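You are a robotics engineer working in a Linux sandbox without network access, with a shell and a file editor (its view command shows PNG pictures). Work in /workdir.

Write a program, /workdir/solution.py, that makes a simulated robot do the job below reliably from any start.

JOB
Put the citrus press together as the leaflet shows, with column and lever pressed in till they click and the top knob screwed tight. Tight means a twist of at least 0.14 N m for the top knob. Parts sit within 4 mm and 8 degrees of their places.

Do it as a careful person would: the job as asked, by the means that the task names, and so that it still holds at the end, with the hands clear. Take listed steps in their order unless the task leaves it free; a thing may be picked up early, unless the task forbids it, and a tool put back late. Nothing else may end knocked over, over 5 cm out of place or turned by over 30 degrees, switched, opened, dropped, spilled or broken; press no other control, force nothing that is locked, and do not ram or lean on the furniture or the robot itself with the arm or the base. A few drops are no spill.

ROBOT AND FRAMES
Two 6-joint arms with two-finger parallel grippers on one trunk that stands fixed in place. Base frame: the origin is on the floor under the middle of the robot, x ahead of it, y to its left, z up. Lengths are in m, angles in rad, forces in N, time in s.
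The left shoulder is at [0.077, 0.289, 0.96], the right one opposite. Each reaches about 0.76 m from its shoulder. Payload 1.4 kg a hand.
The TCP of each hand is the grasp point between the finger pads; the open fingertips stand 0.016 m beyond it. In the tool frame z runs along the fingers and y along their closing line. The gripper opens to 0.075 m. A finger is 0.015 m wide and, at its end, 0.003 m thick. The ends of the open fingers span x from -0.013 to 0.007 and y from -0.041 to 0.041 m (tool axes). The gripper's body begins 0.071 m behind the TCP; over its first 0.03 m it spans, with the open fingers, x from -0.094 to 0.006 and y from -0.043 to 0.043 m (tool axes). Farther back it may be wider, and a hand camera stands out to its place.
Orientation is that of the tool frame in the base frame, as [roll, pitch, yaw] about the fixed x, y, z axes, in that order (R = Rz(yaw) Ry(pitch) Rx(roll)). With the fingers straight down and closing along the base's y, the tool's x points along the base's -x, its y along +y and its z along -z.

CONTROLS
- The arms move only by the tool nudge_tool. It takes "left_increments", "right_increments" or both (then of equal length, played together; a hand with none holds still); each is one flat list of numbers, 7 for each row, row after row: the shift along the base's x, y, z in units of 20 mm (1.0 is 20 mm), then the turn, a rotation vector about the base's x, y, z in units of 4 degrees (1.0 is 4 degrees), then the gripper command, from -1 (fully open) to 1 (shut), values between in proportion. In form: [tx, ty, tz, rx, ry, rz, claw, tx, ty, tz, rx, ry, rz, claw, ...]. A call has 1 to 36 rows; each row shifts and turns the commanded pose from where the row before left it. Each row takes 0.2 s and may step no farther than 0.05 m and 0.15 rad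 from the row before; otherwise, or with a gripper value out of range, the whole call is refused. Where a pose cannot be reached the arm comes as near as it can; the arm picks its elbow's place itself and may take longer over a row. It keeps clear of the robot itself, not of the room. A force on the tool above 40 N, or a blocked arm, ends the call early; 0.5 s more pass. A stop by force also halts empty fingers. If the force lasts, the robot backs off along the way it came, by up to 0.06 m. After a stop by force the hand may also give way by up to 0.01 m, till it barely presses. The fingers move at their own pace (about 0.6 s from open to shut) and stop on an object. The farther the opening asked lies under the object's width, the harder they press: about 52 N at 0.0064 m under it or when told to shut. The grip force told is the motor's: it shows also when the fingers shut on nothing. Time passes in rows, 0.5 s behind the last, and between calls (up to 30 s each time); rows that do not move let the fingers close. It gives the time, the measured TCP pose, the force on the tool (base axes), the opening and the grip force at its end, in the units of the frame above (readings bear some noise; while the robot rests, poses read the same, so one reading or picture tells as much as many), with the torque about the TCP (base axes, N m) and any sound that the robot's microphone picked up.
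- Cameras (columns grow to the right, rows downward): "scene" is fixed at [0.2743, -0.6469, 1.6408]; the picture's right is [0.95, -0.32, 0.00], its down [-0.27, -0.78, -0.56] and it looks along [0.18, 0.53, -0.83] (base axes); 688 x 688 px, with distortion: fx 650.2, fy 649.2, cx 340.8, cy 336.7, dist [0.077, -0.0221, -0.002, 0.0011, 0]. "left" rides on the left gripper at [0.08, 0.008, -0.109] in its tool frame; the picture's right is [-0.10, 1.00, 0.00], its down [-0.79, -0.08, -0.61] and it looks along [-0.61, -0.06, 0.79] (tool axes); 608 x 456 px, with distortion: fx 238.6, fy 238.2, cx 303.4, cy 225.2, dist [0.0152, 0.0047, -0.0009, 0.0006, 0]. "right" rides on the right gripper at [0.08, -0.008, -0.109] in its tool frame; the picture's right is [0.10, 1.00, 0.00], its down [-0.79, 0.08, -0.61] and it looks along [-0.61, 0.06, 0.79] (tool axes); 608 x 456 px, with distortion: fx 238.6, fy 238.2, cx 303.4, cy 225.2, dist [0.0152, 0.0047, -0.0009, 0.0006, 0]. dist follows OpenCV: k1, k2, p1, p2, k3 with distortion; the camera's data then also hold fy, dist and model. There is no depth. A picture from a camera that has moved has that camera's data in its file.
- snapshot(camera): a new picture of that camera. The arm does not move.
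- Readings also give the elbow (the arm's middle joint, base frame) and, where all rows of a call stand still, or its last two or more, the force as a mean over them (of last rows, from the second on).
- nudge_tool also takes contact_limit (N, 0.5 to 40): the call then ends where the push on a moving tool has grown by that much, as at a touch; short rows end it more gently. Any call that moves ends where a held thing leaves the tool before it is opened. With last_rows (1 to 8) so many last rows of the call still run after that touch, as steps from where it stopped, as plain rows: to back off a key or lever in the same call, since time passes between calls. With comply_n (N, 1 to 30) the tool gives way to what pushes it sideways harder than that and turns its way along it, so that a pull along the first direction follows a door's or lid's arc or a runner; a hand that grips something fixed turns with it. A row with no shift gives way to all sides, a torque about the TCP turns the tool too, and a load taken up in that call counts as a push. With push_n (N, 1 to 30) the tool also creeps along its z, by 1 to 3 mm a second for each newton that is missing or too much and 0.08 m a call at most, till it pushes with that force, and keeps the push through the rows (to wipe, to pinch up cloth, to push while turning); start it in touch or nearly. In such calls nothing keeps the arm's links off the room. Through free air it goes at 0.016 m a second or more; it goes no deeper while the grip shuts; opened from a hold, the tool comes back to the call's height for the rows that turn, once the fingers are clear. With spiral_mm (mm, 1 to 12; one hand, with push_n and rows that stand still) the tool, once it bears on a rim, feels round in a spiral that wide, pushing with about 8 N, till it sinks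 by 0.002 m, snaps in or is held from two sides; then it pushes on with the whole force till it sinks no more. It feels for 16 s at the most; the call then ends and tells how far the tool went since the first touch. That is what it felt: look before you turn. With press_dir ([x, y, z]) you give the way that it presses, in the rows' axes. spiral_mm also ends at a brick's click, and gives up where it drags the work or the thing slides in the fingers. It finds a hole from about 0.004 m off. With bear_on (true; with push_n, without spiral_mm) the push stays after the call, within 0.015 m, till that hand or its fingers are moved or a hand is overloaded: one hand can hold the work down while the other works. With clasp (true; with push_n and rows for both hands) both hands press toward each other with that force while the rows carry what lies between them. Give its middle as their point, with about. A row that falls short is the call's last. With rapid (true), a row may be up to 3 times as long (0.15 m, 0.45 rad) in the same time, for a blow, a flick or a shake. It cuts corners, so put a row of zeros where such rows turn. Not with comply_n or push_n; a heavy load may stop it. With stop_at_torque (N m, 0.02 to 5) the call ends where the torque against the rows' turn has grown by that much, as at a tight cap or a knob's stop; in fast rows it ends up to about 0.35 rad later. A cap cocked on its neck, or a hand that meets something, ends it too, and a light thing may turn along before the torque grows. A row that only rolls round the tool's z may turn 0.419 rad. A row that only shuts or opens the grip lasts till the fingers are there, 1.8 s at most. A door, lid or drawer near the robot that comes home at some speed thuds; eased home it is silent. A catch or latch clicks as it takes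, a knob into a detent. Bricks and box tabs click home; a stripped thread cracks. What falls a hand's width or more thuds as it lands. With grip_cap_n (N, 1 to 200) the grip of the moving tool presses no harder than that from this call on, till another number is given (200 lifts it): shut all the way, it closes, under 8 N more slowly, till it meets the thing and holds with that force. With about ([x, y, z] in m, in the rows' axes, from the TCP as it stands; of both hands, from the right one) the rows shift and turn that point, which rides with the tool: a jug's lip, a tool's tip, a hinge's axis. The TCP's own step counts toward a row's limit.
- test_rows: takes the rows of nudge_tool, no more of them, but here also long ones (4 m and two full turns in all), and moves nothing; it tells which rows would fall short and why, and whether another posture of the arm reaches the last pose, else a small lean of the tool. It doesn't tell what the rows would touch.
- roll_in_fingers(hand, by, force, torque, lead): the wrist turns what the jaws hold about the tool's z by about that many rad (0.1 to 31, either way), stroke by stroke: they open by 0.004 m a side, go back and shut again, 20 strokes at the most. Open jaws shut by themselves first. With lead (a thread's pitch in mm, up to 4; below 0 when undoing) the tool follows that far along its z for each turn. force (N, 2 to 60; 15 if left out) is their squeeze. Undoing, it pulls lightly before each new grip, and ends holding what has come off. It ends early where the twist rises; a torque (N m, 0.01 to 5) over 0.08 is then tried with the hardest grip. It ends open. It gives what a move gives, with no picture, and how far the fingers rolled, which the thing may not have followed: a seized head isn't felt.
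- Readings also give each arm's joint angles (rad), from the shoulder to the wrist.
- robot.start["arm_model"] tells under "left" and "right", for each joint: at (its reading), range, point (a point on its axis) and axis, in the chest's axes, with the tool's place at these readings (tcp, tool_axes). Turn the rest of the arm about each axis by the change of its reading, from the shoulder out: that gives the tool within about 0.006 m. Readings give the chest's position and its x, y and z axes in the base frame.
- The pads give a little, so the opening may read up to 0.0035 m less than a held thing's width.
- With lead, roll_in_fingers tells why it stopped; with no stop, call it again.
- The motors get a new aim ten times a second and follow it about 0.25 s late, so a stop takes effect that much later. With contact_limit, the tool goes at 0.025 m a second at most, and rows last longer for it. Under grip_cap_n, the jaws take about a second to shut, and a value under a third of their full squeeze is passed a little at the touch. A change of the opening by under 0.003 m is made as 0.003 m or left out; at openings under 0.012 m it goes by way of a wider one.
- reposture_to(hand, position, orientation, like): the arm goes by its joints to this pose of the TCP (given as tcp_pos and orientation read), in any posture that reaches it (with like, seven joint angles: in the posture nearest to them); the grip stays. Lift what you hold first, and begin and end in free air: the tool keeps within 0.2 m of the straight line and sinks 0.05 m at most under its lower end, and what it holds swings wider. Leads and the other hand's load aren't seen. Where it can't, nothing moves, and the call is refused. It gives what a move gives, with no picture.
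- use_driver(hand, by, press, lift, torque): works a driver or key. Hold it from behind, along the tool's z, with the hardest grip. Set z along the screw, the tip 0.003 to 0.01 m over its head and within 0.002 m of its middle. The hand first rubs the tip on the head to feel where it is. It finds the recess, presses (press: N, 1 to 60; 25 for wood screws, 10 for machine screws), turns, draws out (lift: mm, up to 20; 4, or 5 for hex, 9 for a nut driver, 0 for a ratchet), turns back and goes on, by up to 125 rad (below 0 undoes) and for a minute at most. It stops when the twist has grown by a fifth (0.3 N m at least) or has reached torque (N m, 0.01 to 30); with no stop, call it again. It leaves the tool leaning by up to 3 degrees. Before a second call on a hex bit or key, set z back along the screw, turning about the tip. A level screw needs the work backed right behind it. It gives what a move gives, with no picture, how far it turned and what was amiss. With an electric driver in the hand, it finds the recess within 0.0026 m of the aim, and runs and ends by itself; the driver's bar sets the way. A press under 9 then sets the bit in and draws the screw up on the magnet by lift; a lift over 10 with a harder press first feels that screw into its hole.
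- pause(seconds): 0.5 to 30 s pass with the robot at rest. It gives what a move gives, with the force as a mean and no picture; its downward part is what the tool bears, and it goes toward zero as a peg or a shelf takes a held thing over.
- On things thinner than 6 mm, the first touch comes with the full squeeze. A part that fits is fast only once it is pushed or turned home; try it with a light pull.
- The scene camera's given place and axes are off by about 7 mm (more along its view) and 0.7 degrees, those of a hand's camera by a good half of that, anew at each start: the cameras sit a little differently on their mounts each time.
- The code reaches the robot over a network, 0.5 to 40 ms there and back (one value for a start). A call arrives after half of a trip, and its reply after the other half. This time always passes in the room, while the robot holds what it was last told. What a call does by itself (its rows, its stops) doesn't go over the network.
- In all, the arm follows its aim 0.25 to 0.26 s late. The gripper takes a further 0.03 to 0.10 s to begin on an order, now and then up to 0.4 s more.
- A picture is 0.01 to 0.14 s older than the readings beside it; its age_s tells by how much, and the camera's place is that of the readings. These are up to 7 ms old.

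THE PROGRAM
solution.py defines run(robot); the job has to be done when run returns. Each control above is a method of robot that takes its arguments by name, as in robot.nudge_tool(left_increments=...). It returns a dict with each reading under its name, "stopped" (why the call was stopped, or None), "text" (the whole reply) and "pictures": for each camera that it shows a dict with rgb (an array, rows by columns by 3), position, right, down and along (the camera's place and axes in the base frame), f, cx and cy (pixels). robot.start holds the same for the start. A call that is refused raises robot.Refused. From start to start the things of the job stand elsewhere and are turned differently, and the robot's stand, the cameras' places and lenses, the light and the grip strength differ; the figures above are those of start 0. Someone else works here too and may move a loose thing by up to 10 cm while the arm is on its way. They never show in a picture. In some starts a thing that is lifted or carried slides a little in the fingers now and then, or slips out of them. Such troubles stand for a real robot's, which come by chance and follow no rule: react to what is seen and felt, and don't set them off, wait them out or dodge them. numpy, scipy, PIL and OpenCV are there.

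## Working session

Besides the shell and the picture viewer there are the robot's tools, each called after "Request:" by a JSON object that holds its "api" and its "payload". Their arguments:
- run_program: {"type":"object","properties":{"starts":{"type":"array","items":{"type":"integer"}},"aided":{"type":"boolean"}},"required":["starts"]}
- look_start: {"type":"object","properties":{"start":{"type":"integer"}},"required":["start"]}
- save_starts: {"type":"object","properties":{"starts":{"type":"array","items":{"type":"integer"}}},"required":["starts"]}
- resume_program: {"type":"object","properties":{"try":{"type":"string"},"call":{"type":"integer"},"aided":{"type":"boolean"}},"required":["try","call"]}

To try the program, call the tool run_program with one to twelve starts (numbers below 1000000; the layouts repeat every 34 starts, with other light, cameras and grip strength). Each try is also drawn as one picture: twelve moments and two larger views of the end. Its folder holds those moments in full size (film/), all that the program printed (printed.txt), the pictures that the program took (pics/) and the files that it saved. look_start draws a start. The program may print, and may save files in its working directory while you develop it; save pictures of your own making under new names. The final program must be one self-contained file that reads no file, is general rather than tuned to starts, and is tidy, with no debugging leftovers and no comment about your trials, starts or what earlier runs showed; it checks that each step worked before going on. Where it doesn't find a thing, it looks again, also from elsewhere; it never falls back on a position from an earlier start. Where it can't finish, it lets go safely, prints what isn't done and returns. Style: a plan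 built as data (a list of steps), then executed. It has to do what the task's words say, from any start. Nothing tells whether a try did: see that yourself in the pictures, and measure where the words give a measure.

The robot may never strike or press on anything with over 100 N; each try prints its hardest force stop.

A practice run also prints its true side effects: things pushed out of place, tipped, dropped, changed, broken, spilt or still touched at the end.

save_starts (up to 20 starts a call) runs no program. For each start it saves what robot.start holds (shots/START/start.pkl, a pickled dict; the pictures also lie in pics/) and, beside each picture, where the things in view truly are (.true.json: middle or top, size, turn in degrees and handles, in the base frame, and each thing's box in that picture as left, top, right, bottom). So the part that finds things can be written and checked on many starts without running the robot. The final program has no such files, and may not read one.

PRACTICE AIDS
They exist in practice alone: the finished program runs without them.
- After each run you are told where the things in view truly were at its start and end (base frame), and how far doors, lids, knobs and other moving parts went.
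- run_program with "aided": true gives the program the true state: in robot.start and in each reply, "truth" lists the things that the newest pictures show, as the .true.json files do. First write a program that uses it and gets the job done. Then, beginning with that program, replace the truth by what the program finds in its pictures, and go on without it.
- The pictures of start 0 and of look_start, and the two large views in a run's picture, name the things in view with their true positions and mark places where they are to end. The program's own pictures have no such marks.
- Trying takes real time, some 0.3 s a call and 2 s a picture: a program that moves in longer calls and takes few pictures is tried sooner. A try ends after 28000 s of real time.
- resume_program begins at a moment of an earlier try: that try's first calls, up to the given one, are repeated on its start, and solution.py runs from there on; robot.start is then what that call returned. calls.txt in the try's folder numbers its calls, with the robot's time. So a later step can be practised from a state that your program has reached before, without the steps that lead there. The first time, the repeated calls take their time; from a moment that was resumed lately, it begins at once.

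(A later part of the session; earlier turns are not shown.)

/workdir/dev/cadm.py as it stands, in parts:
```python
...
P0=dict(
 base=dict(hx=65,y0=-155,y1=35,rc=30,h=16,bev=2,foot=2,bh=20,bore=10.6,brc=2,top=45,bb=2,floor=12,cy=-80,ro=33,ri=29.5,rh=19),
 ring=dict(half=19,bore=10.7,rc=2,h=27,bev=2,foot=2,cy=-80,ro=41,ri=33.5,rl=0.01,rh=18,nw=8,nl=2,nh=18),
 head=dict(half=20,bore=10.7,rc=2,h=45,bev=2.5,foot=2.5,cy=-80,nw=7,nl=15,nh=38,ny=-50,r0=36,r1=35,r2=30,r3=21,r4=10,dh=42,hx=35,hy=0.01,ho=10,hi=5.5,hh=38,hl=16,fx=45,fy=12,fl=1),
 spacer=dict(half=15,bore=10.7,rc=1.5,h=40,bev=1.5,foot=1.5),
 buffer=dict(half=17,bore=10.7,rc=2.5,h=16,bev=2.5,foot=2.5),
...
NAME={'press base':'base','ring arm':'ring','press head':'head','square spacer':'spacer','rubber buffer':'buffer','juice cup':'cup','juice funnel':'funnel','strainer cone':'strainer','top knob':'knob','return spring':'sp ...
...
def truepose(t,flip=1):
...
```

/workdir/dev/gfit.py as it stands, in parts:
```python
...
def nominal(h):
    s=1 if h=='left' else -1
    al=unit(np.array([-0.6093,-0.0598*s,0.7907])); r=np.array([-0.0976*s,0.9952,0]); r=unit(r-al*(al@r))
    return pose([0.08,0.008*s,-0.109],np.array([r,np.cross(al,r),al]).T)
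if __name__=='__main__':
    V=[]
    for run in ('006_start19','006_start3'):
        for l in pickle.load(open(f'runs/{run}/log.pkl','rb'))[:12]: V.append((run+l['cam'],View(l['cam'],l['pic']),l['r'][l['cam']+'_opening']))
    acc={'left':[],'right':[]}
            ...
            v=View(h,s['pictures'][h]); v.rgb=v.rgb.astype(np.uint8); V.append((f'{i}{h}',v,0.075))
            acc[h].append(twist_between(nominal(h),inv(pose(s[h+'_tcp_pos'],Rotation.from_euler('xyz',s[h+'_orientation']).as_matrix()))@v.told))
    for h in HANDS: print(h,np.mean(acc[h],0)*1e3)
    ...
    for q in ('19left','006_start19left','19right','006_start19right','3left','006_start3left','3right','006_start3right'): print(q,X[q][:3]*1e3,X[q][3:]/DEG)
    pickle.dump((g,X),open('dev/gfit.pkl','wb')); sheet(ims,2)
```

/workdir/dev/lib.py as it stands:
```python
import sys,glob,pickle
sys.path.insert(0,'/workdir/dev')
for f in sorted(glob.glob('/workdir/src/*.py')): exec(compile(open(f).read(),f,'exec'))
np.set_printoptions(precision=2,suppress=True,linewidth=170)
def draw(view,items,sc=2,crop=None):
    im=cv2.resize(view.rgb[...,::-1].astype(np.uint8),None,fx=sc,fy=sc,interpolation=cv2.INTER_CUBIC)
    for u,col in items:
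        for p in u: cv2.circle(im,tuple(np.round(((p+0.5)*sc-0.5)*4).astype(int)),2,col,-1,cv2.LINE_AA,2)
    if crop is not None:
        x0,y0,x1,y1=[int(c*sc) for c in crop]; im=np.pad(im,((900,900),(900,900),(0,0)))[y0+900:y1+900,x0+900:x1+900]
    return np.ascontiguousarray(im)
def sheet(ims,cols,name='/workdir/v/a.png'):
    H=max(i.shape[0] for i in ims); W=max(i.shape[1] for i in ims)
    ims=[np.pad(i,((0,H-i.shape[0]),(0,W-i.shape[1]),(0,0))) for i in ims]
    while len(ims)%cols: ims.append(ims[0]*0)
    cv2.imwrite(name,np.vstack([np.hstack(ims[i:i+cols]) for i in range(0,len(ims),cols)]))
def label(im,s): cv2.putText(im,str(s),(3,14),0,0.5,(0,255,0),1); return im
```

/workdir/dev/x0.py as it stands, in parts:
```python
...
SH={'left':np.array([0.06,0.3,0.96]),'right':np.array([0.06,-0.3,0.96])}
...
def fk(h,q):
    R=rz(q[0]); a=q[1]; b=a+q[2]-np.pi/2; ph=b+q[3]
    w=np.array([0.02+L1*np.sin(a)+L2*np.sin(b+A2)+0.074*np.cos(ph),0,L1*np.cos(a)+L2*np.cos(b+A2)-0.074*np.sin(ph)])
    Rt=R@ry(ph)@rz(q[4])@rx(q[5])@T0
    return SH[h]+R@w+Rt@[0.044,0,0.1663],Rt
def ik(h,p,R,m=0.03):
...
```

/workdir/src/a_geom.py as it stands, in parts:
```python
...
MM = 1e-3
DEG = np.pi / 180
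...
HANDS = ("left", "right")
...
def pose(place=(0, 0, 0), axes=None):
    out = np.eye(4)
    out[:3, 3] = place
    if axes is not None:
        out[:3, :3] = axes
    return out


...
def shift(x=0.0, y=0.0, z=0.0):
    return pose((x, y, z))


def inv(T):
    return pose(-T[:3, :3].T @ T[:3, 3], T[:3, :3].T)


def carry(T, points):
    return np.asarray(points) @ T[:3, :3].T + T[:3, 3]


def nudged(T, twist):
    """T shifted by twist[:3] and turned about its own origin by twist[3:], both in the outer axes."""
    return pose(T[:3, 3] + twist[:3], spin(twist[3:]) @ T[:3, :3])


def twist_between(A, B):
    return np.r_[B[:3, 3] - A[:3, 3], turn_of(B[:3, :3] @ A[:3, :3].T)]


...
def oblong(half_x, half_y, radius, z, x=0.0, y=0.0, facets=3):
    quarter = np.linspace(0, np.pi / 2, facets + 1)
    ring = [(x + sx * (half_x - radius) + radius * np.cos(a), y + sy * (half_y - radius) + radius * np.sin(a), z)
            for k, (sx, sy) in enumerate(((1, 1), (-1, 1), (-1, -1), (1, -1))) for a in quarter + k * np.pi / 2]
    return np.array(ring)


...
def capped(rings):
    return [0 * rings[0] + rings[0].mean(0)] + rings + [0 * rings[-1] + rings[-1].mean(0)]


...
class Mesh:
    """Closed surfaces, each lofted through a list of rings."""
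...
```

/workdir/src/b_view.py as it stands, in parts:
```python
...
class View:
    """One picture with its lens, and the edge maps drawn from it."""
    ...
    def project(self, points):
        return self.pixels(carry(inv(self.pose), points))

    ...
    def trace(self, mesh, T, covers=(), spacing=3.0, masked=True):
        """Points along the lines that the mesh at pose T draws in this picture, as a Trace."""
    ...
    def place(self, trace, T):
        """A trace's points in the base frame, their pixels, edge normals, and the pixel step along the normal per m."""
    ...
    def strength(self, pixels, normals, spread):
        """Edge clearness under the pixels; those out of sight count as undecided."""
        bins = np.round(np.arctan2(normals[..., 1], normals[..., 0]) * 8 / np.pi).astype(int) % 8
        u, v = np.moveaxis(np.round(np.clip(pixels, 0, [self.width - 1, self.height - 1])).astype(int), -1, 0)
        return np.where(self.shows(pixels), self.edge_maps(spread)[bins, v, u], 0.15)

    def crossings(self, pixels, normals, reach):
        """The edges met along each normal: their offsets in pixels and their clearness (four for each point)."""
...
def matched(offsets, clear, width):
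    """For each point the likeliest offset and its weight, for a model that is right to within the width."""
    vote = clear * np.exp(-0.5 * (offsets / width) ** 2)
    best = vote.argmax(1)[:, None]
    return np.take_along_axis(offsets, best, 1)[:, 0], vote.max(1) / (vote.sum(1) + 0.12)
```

```bash
cd /workdir; cat > src/c_hand.py <<'E'


# ---------------------------------------------------------------- the gripper as its own camera sees it

def finger_mesh(side, carries_slide):
    """One finger of the shut gripper in the tool frame; sections are z, inner y, outer y and rear x."""
    root = [(-67.5, 5.2, 23.1, -85), (-49, 4.2, 23.1, -71)] if carries_slide else [
        (-60.5, 5.2, 25.1, -85), (-52.3, 4.5, 24.6, -71)]
    rings = []
    for z, inner, outer, rear in root + [(-30, 2.3, 15.3, -46.9), (-10.9, 0.5, 7.3, -27.6), (15.9, 0, 2.5, -5.4)]:
        ring = np.array([(6.8, inner, z), (6.8, outer, z), (rear, outer if z < -55 else inner + 2.6, z), (rear, inner, z)])
        rings.append((ring * [1, side, 1])[::side])
    lofts = [capped(rings)]
    if carries_slide:
        lofts.append(capped([oblong(8, 19.9, 0, z, x=-1.4, y=-side * 14.9, facets=1) for z in (-75.5, -62.4)]))
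    return Mesh(*lofts)


class Gripper:
    def __init__(self, hand):
        side = 1 if hand == "left" else -1
        self.fingers = {s: finger_mesh(s, s == side) for s in (-1, 1)}
        self.rail = Mesh(capped([oblong(40, 40.2, 0, z, x=-41.2, y=2.9 * side, facets=1) for z in (-110, -68.9)]))
        self.housing = Mesh(capped([oblong(45, 50, 0, z, x=-38, facets=1) for z in (-190, -72)]))

    def pieces(self, tool, opening):
        return [(mesh, tool @ shift(y=s * opening / 2)) for s, mesh in self.fingers.items()] + [(self.rail, tool)]

    def blot(self, view, tool, opening):
        """Mark the part of the picture that the gripper covers."""
        covered = np.zeros_like(view.free)
        for mesh, T in self.pieces(tool, opening) + [(self.housing, tool)]:
            pixels = np.round(np.clip(view.project(carry(T, mesh.points)), -2000, 2000)).astype(np.int32)
            for corners in pixels[mesh.faces]:
                cv2.fillConvexPoly(covered, corners, 1)
        view.free = 1 - cv2.dilate(covered, cv2.getStructuringElement(cv2.MORPH_ELLIPSE, (7, 7)))
E
cat > dev/cfit.py <<'E'
from lib import *
import cadm, gfit, copy, os
g,X=pickle.load(open('dev/gfit.pkl','rb'))
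GR={h:Gripper(h) for h in HANDS}
def readpose(r,h): return pose(r[h+'_tcp_pos'],Rotation.from_euler('xyz',r[h+'_orientation']).as_matrix())
def load():
    V=[]
    for run in ('006_start19','006_start3'):
        for i,l in enumerate(pickle.load(open(f'runs/{run}/log.pkl','rb'))):
            if l['tag'] not in cadm.NAME: continue
            h=l['cam']; v=View(h,l['pic']); v.rgb=v.rgb.astype(np.uint8); v.mount=nudged(gfit.nominal(h),X[run+h]); v.read=v.told@inv(gfit.nominal(h))
            v.pose=v.read@v.mount; GR[h].blot(v,v.read,0.075); v.x=np.zeros(6); v.run=run; v.i=i; v.tag=cadm.NAME[l['tag']]; v.r=l['r']
            v.parts={cadm.NAME[t['name']]:cadm.truepose(t) for t in l['truth'] if t['name'] in cadm.NAME}
            V.append(v)
    return V
def coarse(v,M):
    W=[];N=[]
    for n,T in v.parts.items():
        if n=='spring': continue
        tr=v.trace(M[n],T,spacing=6)
        if len(tr): w,u,nm,_=v.place(tr,T); W.append(w);N.append(nm)
    W=np.vstack(W);N=np.vstack(N); x=np.zeros(6)
    for step,n,spread in((1.2,5,5),(0.5,2,2)):
        a=np.arange(-n,n+1)*step*DEG
        C=[np.r_[0,0,0,d] for d in itertools.product(a,a,a)]
        sc=[v.strength(v.pixels(carry(inv(nudged(v.read,x+c)@v.mount),W)),N,spread).mean() for c in C]; x=x+C[int(np.argmax(sc))]
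        a=np.arange(-2,3)*step*3*MM
        C=[np.r_[d,0,0,0] for d in itertools.product(a,a,a)]
        sc=[v.strength(v.pixels(carry(inv(nudged(v.read,x+c)@v.mount),W)),N,spread).mean() for c in C]; x=x+C[int(np.argmax(sc))]
    v.x=x; v.maps={}
def fit(V,P,sched,fixed=(),off=None):
    K=[(n,k) for n in P for k in P[n]]; G=[(r,n) for r in('006_start19','006_start3') for n in P]
    off=off if off is not None else {q:np.zeros(6) for q in G}; P0=copy.deepcopy(P)
    for it,(reach,width,free) in enumerate(sched):
        M={n:Mesh(*cadm.lofts(n,p)) for n,p in P.items()}
        dV={n:np.array([(np.vstack(sum(cadm.lofts(n,{**P[n],k:P[n][k]+0.001}),[]))*MM-M[n].points)/0.001 for k in P[n]]) for n in P}
        n0=len(K)+6*len(G); N=n0+6*len(V); H=np.zeros((N,N)); b=np.zeros(N); rr={n:[] for n in P}
        for vi,v in enumerate(V):
            tool=nudged(v.read,v.x); v.pose=tool@v.mount; v.items=[]; v.q=[]
            Ts={n:nudged(T,off[v.run,n]) for n,T in v.parts.items()}
            for n,T in Ts.items():
                if np.linalg.norm(T[:3,3]-v.pose[:3,3])>0.55: continue
                tr=v.trace(M[n],T,[(M[k],Ts[k]) for k in Ts if k!=n])
                if not len(tr): continue
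                W,u,nm,sl=v.place(tr,T); r,w=matched(*v.crossings(u,nm,reach),width); v.items+=[(u[w>0.4],(0,255,0)),(u[w<=0.4],(255,0,0))]; rr[n]+=list(r*(w>0.4)+np.where(w>0.4,0,np.nan)); v.q+=list(w)
                if n=='spring': w=w*0.01
                d=dV[n][:,tr.edges[:,0]]*(1-tr.part[:,None])+dV[n][:,tr.edges[:,1]]*tr.part[:,None]
                Jd=(d*(sl@T[:3,:3])).sum(2).T
                J=np.c_[Jd*free,sl,np.cross(W-T[:3,3],sl),-sl,-np.cross(W-tool[:3,3],sl)]
                ix=np.r_[[K.index((n,k)) for k in P[n]],len(K)+6*G.index((v.run,n))+np.arange(6),n0+6*vi+np.arange(6)]
                H[np.ix_(ix,ix)]+=(J.T*w)@J/4; b[ix]+=(J.T*w)@r/4
            ix=n0+6*vi+np.arange(6); v.H=H[np.ix_(ix,ix)].copy()
        sp=lambda n:[4e-4,4e-4,5e-4,0.5*DEG,3*DEG,0.4*DEG] if n=='lever' else [4e-4,4e-4,1e-5,1e-4,1e-4,0.4*DEG]
        sig=np.r_[[1e-3 if q in fixed else 3 for q in K],np.concatenate([sp(n) for _,n in G]),np.tile([8e-3]*3+[3*DEG]*3,len(V))]
        x0=np.r_[[P[n][k]-P0[n][k] for n,k in K],np.concatenate([off[q] for q in G]),np.concatenate([v.x for v in V])]
        C=np.linalg.inv(H+np.diag(sig**-2.)); d=C@(b-x0/sig**2)
        for i,(n,k) in enumerate(K): P[n][k]+=float(np.clip(d[i],-1.5,1.5))
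        for i,q in enumerate(G): off[q]=off[q]+d[len(K)+6*i:][:6]
        for i,v in enumerate(V): v.x=v.x+d[n0+6*i:][:6]
        print(it,{n:(round(float(np.nanstd(r)),2),round(float(np.isfinite(r).mean()),2)) for n,r in rr.items()},flush=True) if it==len(sched)-1 else 0
    for n in P: print(n,' '.join(f"{k}={P[n][k]:.1f}"+('?' if C[K.index((n,k)),K.index((n,k))]**.5>0.4 else '') for k in P[n]))
    return off
def show(V,sel,w=260,h=190,sc=2,cols=4):
    ims=[]
    for v in V:
        if (v.run[9:],v.i) in sel:
            n=v.tag; c=v.project(carry(v.parts[n],Mesh(*cadm.lofts(n,cadm.P0[n])).centre[None]))[0]
            ims.append(label(draw(v,v.items,sc,(c[0]-w/2,c[1]-h/2,c[0]+w/2,c[1]+h/2))[:int(h*sc)-1,:int(w*sc)-1].copy(),f'{v.run} {v.i}'))
    sheet(ims,cols)
if __name__=='__main__':
    V=load(); P=copy.deepcopy(cadm.P0); M={n:Mesh(*cadm.lofts(n,p)) for n,p in P.items()}
    for v in V: coarse(v,M)
    fixed={('base','top'),('cup','h'),('spacer','h'),('buffer','h'),('head','h'),('column','h'),('lever','h'),('spring','h'),('spring','ro'),('spring','ri')}
    off=fit(V,P,[(10,5,0),(8,4,0),(8,4,1),(8,3,1),(6,2,1),(6,2,1),(4,1.5,1),(4,1,1),(3,1,1),(3,0.8,1)],fixed)
    pickle.dump((P,off,{(v.run,v.i):(v.x,v.H,np.mean(v.q)) for v in V}),open('dev/cfit.pkl','wb'))
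    print(np.array([np.mean(v.q) for v in V]))
    show(V,[('3',i) for i in (24,25,26,44,46,60,62,64,50,51,56,29,71,72,79,75)])
E
time python3 dev/cfit.py
```

```text
9 {'base': (0.76, 0.8), 'ring': (0.42, 0.94), 'head': (0.65, 0.85), 'spacer': (0.43, 0.91), 'buffer': (0.46, 0.92), 'cup': (0.62, 0.9), 'funnel': (0.75, 0.79), 'strainer': (0.55, 0.93), 'knob': (0.72, 0.9), 'spring': (0.76, 0.8), 'column': (0.45, 0.92), 'lever': (0.61, 0.88)}
base hx=60.9 y0=-151.4 y1=38.9 rc=31.3 h=18.1 bev=3.4 foot=5.0 bh=20.0 bore=10.2 brc=0.0 top=45.0 bb=1.6 floor=12.0? cy=-79.5 ro=32.4 ri=30.1 rh=17.9
ring half=18.9 bore=10.3 rc=3.1 h=27.1 bev=2.9 foot=3.4 cy=-80.1 ro=41.1 ri=34.0 rl=0.6 rh=19.6 nw=8.1 nl=0.4 nh=20.8
head half=20.2 bore=10.2 rc=2.2 h=45.0 bev=3.1 foot=3.0 cy=-80.5 nw=8.1 nl=14.5 nh=35.4 ny=-50.4 r0=35.1 r1=35.1 r2=28.5 r3=22.1 r4=12.7? dh=41.4? hx=38.0 hy=-0.3 ho=10.7 hi=5.2 hh=33.7 hl=12.3 fx=49.2 fy=10.9 fl=0.3
spacer half=14.8 bore=10.2 rc=1.9 h=40.0 bev=2.3 foot=2.0
buffer half=17.0 bore=10.3 rc=3.6 h=16.0 bev=3.4 foot=3.4
cup ro=27.0 ri=26.9 h=52.0 fl=0.2 rb=27.9
funnel ro=38.9 ri=39.3 h=41.9 led=28.5 rl=32.0 zc=24.1? rs=14.0 zs=6.2? zo=26.7 rn=27.4? zn=13.2? rb=14.7 zb=8.3?
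strainer ro=35.6 t=2.3 r0=24.8 r1=24.4 r2=21.2 r3=11.1 h=42.1?
knob r=18.0 h=24.0 bev=2.9? zl=7.6 rn=11.5
spring ro=18.0 ri=16.0 h=48.0
column half=9.9 c0=1.9? cz=2.6? top=201.7 tz=203.5 th=8.3? rs=3.7 h=216.0
lever rp=4.4 lp=70.0 rg=10.6 c=4.6? h=142.0 ct=3.5 cb=1.7 cz=5.8?
[0.68 0.65 0.51 0.65 0.69 0.53 0.69 0.7  0.65 0.75 0.68 0.7  0.58 0.82 0.81 0.8  0.84 0.87 0.82 0.68 0.73 0.79 0.79 0.77 0.77 0.78 0.79 0.77 0.7  0.66 0.8  0.7  0.69
 0.76 0.77 0.55 0.72 0.72 0.71 0.72 0.72 0.67 0.64 0.57 0.7  0.72 0.77 0.78 0.71 0.66 0.75 0.72 0.72 0.73 0.7  0.7  0.74 0.72 0.71 0.51 0.66 0.7  0.74 0.73 0.73 0.65
 0.64 0.5  0.57 0.71 0.7  0.7  0.7  0.4  0.72 0.69 0.74 0.73 0.74 0.68 0.7  0.71 0.69 0.74 0.73 0.8  0.8  0.78 0.77 0.78 0.82 0.7  0.67 0.47 0.46 0.68 0.75 0.76 0.68
 0.72 0.75 0.75 0.76 0.73 0.67 0.72 0.76 0.77 0.74 0.78 0.68 0.81 0.8  0.77 0.78 0.74 0.7  0.72 0.74 0.78 0.58 0.72 0.75]
real	1m7.291s
user	1m29.324s
sys	0m0.598s
```

View /workdir/v/a.png

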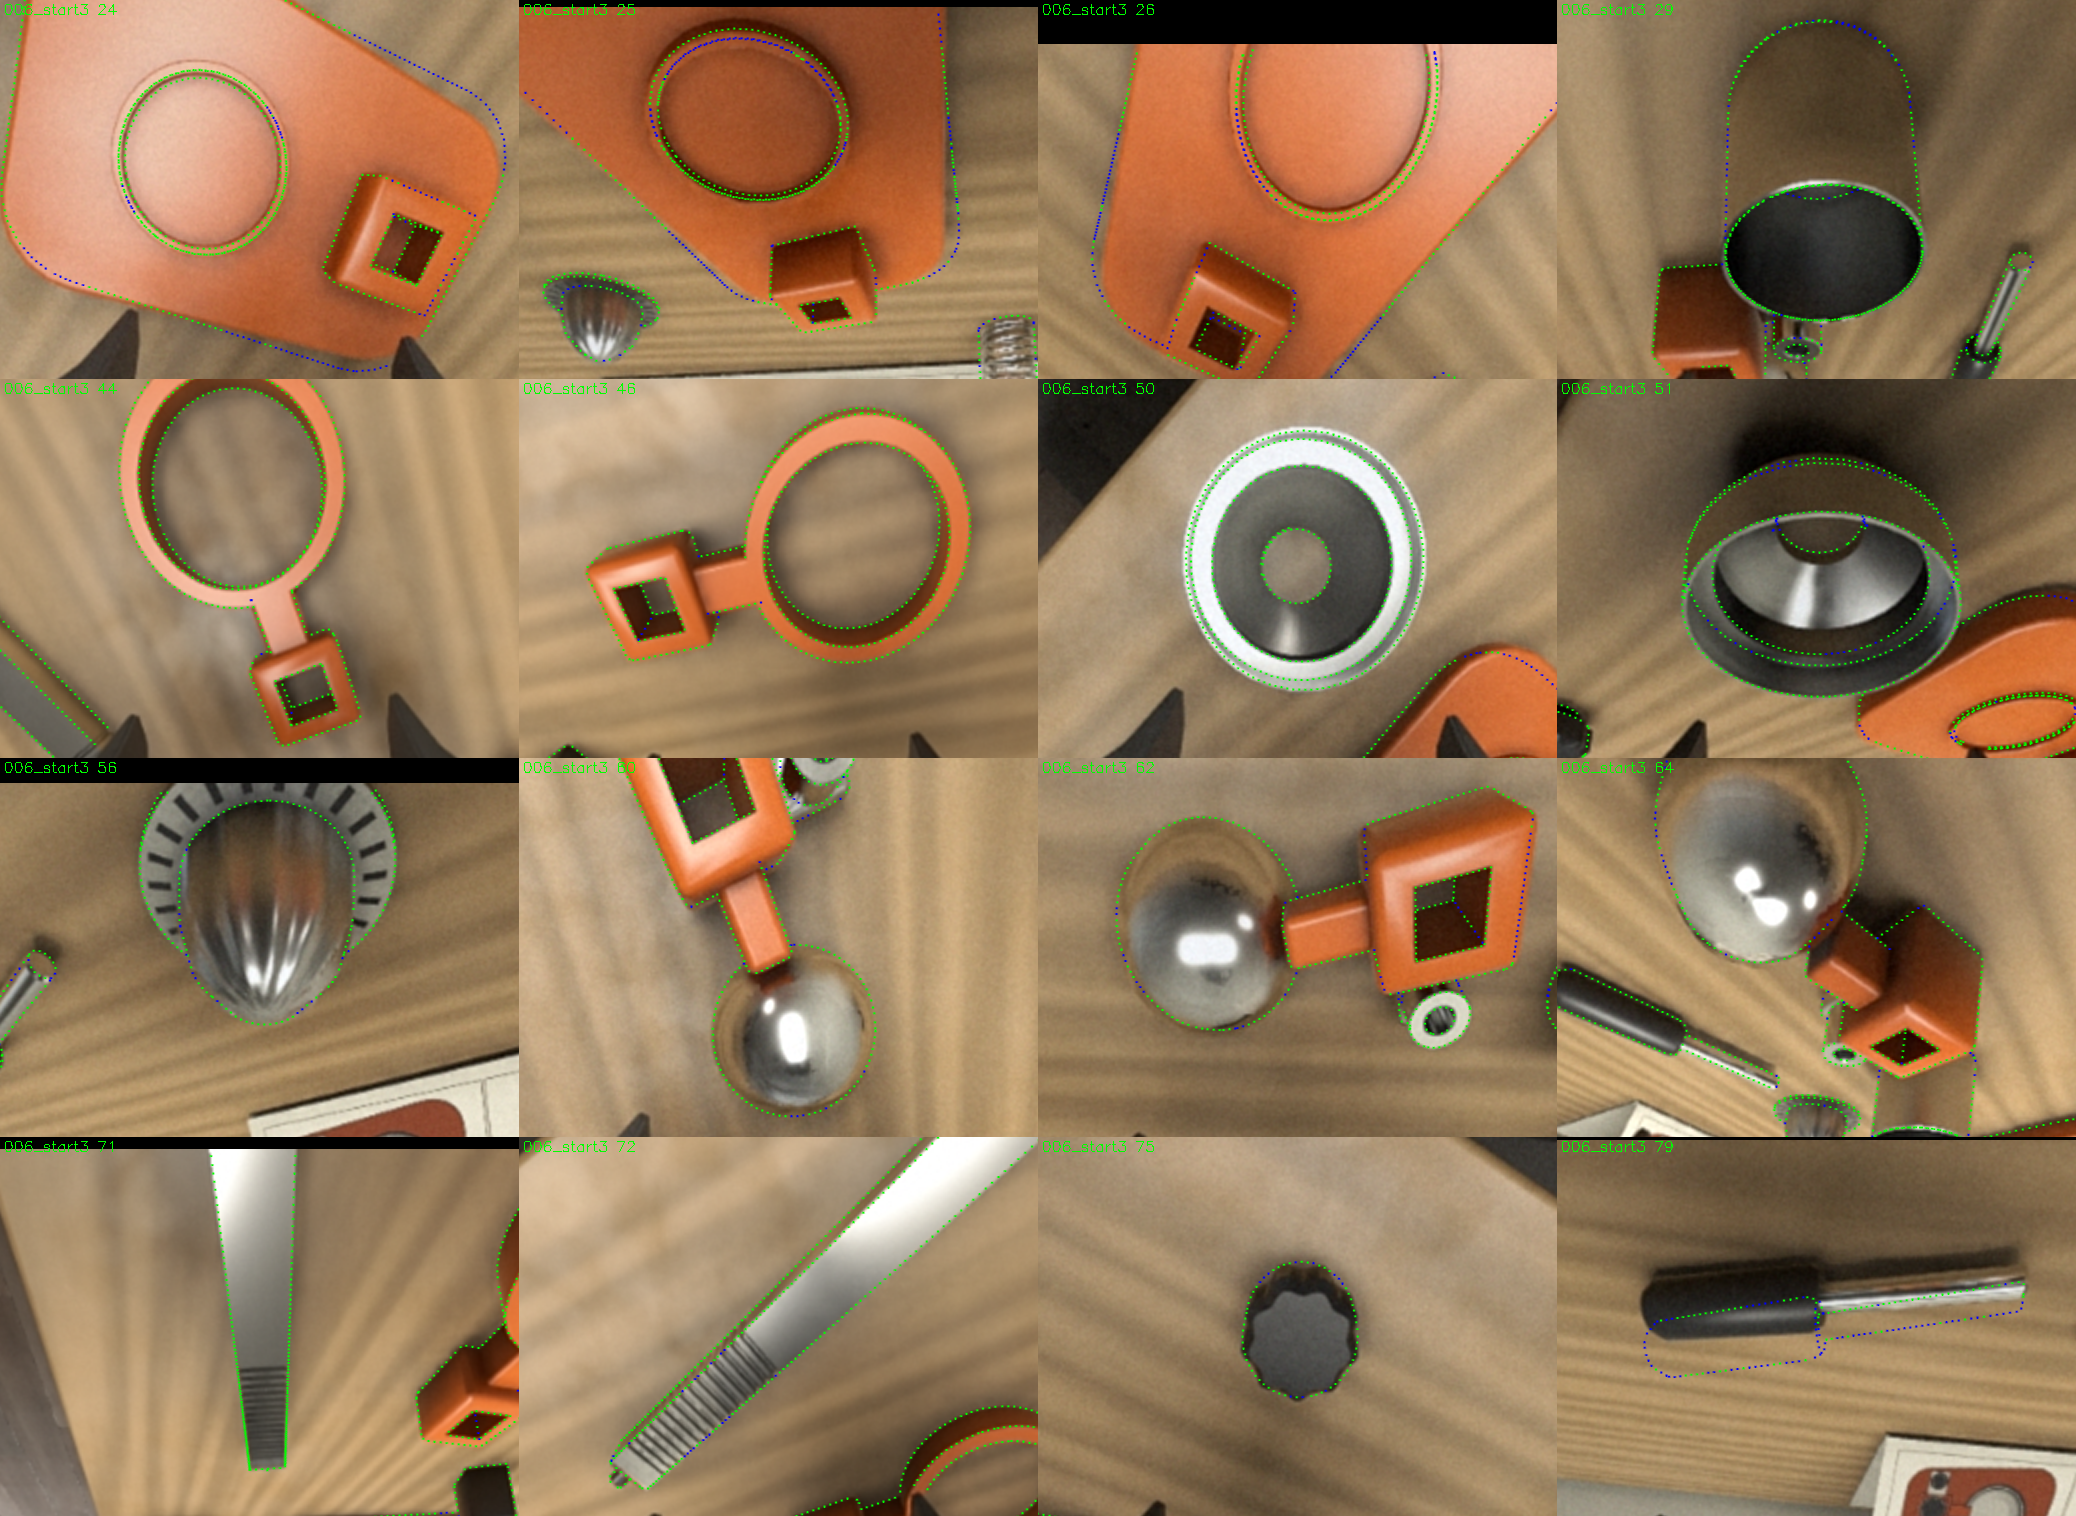

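```bash
cd /workdir; cat > dev/efit.py <<'E'
from cfit import *
import x0
from scipy.optimize import least_squares
V=load(); P,off,F=pickle.load(open('dev/cfit.pkl','rb'))
def fkT(h,q): return pose(*x0.fk(h,q))
def Jac(h,q): T=fkT(h,q); return np.array([twist_between(T,fkT(h,q+d*1e-5))/1e-5 for d in np.eye(6)]).T
def feats(v,kind):
    h=v.camera; q=x0.ik(h,v.read[:3,3],v.read[:3,:3],m=-0.2); J=Jac(h,q); R=v.read[:3,:3]; C=[];S=[]
    if 'j' in kind: C+=list(J.T); S+=[3*DEG]*6
    if 't' in kind: C+=[np.r_[R[:,i],0,0,0] for i in range(3)]+[np.r_[0,0,0,R[:,i]] for i in range(3)]; S+=[5e-3]*3+[3*DEG]*3
    if 'b' in kind: C+=[np.r_[e,0,0,0] for e in np.eye(3)]+[np.r_[np.cross(e,v.read[:3,3]-x0.SH[h]),e] for e in np.eye(3)]; S+=[5e-3]*3+[1*DEG]*3
    if 'g' in kind:
        com=v.read@[-0.044,0,-0.12,1]; Jc=J[:3]+np.cross(J[3:].T,com[:3]-v.read[:3,3]).T; tau=Jc[2]
        C+=[J[:,i]*tau[i] for i in range(1,5)]; S+=[10*DEG]*4
    if 's' in kind: C+=[J[:,i]*(q[i]-[0,0.5,1.6,0.8,0,0][i]) for i in range(6)]; S+=[0.03]*6
    if 'h' in kind: C+=[J[:,i]*f(q[i]) for i in range(6) for f in (np.sin,np.cos)]; S+=[0.02]*12
    return np.array(C).T,np.array(S)
for run in ('006_start19','006_start3'):
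  for h in HANDS:
    W=[v for v in V if v.run==run and v.camera==h and F[v.run,v.i][2]>0.66]
    Y=np.array([F[v.run,v.i][0] for v in W]); print(run,h,len(W),'raw rms',Y[:,:3].std(0)*1e3,Y[:,3:].std(0)/DEG,'mean',Y[:,:3].mean(0)*1e3,Y[:,3:].mean(0)/DEG)
    for kind in ('j','t','jg','jt','jb','js','jtb','jtg','jtbg','jtbgs'):
        w=np.r_[[1e3]*3,[1/(0.4*DEG)]*3]; A=np.vstack([feats(v,kind)[0]*w[:,None] for v in W]); S=feats(W[0],kind)[1]; y=(Y*w).ravel(); k=np.ones(len(y))
        for _ in range(8): x=np.linalg.solve((A.T*k)@A+np.diag(S**-2.),(A.T*k)@y); r=y-A@x; k=1/(1+(r/1.5)**2)
        r=r.reshape(-1,6)/w; print('  ',kind,'mad',np.median(abs(r),0)[:3]*1.48e3,np.median(abs(r),0)[3:]*1.48/DEG, (x/np.where(S==5e-3,1e-3,DEG)) if kind in('j','jt','jg') else '')
v=[v for v in V if v.run=='006_start3' and v.i==24][0]; ims=[]
for v in [v for v in V if v.tag=='base' and F[v.run,v.i][2]>0.6][:6]:
    v.pose=nudged(v.read,F[v.run,v.i][0])@v.mount
    gx,gy=np.meshgrid(np.arange(-80,80,0.33),np.arange(-170,50,0.33)); u=v.project(carry(v.parts['base'],np.stack([gx,gy,gx*0+15],-1)*MM))
    im=cv2.remap(v.rgb[...,::-1].copy(),u.astype(np.float32),None,cv2.INTER_CUBIC); im[::30,::30]=(255,0,0); im[1::30,::30]=(255,0,0); im[::30,1::30]=(255,0,0); ims.append(im)
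sheet(ims[:4],4)
E
python3 dev/efit.py
```

```text
006_start19 left 31 raw rms [2.08 3.83 3.77] [0.82 0.76 0.2 ] mean [-2.98 -5.19  4.47] [-1.15 -3.23 -0.6 ]
   j mad [3.08 5.5  2.73] [0.44 0.5  0.18] [-0.79 -2.73  4.07 -4.85  0.56  0.06]
   t mad [4.93 7.13 3.39] [2.01 4.03 0.19] 
   jg mad [2.24 5.93 1.32] [0.53 0.58 0.18] [-0.88 -6.01  5.35 -4.6   0.47 -0.1  -7.73  5.31 -2.94 -8.61]
   jt mad [2.88 4.35 1.78] [0.32 0.57 0.19] [-0.92 -1.83  3.9  -5.36  0.45  0.07 -2.45  0.56 -5.82 -0.33 -0.23 -0.09]
   jb mad [1.07 0.91 0.46] [0.24 0.26 0.17] 
   js mad [1.57 1.49 1.18] [0.4  0.58 0.54] 
   jtb mad [0.87 0.85 0.39] [0.2  0.23 0.17] 
   jtg mad [1.65 4.53 1.37] [0.35 0.82 0.2 ] 
   jtbg mad [0.71 0.76 0.45] [0.16 0.22 0.15] 
   jtbgs mad [0.71 0.79 0.38] [0.18 0.22 0.15] 
006_start19 right 24 raw rms [3.72 4.71 3.  ] [1.71 2.02 0.46] mean [ 2.44  1.96 -1.63] [0.09 2.01 4.15]
   j mad [5.02 5.59 2.44] [0.49 0.32 0.21] [ 0.04  1.78 -2.69  3.46  0.93 -4.71]
   t mad [3.33 7.62 2.18] [1.61 2.88 0.27] 
   jg mad [2.52 7.18 1.8 ] [0.5  0.46 0.23] [-0.01  3.63 -4.9   3.52  0.95 -4.73  3.83 -6.9  -0.38 -9.95]
   jt mad [5.89 4.39 2.6 ] [0.48 0.29 0.21] [-0.06  2.15 -2.83  3.25  0.95 -2.29  0.42  0.84 -2.19  0.06 -0.01 -2.52]
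   jb mad [0.87 0.97 1.03] [0.22 0.31 0.15] 
   js mad [1.62 1.96 1.57] [0.52 0.58 0.66] 
   jtb mad [0.83 0.71 1.06] [0.3  0.28 0.14] 
   jtg mad [3.37 6.56 1.81] [0.44 0.34 0.22] 
   jtbg mad [0.92 0.66 0.58] [0.18 0.26 0.16] 
   jtbgs mad [0.74 0.67 0.5 ] [0.17 0.21 0.15] 
006_start3 left 22 raw rms [1.3  1.53 1.58] [0.63 0.81 0.26] mean [-1.21  1.88  0.98] [-0.47  0.09 -1.24]
   j mad [0.93 0.94 1.22] [0.29 0.32 0.22] [ 0.58 -0.39  0.46 -0.   -1.13  1.81]
   t mad [1.55 2.47 1.53] [0.87 0.49 0.21] 
   jg mad [0.57 0.83 0.6 ] [0.26 0.28 0.25] [ 0.58 -1.31  0.95 -0.09 -1.13  1.79 -2.14  1.96 -7.11  1.73]
   jt mad [0.34 0.96 0.78] [0.27 0.3  0.1 ] [ 0.57 -0.14  0.5  -0.25 -1.07  0.97 -0.57  0.48 -2.09  0.23 -0.1   0.84]
   jb mad [0.72 0.92 0.55] [0.22 0.24 0.16] 
   js mad [0.54 0.77 0.42] [0.26 0.26 0.26] 
   jtb mad [0.49 0.54 0.42] [0.16 0.25 0.13] 
   jtg mad [0.37 0.69 0.42] [0.24 0.14 0.1 ] 
   jtbg mad [0.36 0.38 0.34] [0.13 0.12 0.14] 
   jtbgs mad [0.38 0.42 0.36] [0.15 0.13 0.12] 
006_start3 right 28 raw rms [1.9  4.99 4.2 ] [1.62 0.56 0.2 ] mean [-2.43  2.18  5.97] [-0.21 -4.38  0.45]
   j mad [2.84 5.02 4.02] [0.26 0.46 0.19] [ 0.59 -3.87  5.14 -5.71 -0.74 -0.09]
   t mad [2.31 4.87 4.37] [2.25 5.54 0.15] 
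   jg mad [2.02 4.5  2.1 ] [0.45 0.5  0.18] [ 0.63 -7.27  6.65 -5.68 -0.74 -0.   -8.29  5.59 -3.91 -8.09]
   jt mad [2.77 2.8  3.03] [0.32 0.39 0.16] [ 0.61 -3.    5.16 -6.48 -0.72 -0.14 -2.07 -0.77 -5.72  0.1  -0.25  0.08]
   jb mad [1.07 0.77 0.98] [0.23 0.29 0.14] 
   js mad [0.89 1.62 1.21] [0.31 0.58 0.63] 
   jtb mad [0.72 1.04 0.87] [0.28 0.29 0.14] 
   jtg mad [1.48 3.17 1.45] [0.2  0.45 0.2 ] 
   jtbg mad [0.46 0.87 0.69] [0.21 0.22 0.16] 
   jtbgs mad [0.4  0.66 0.59] [0.14 0.24 0.12] 
```

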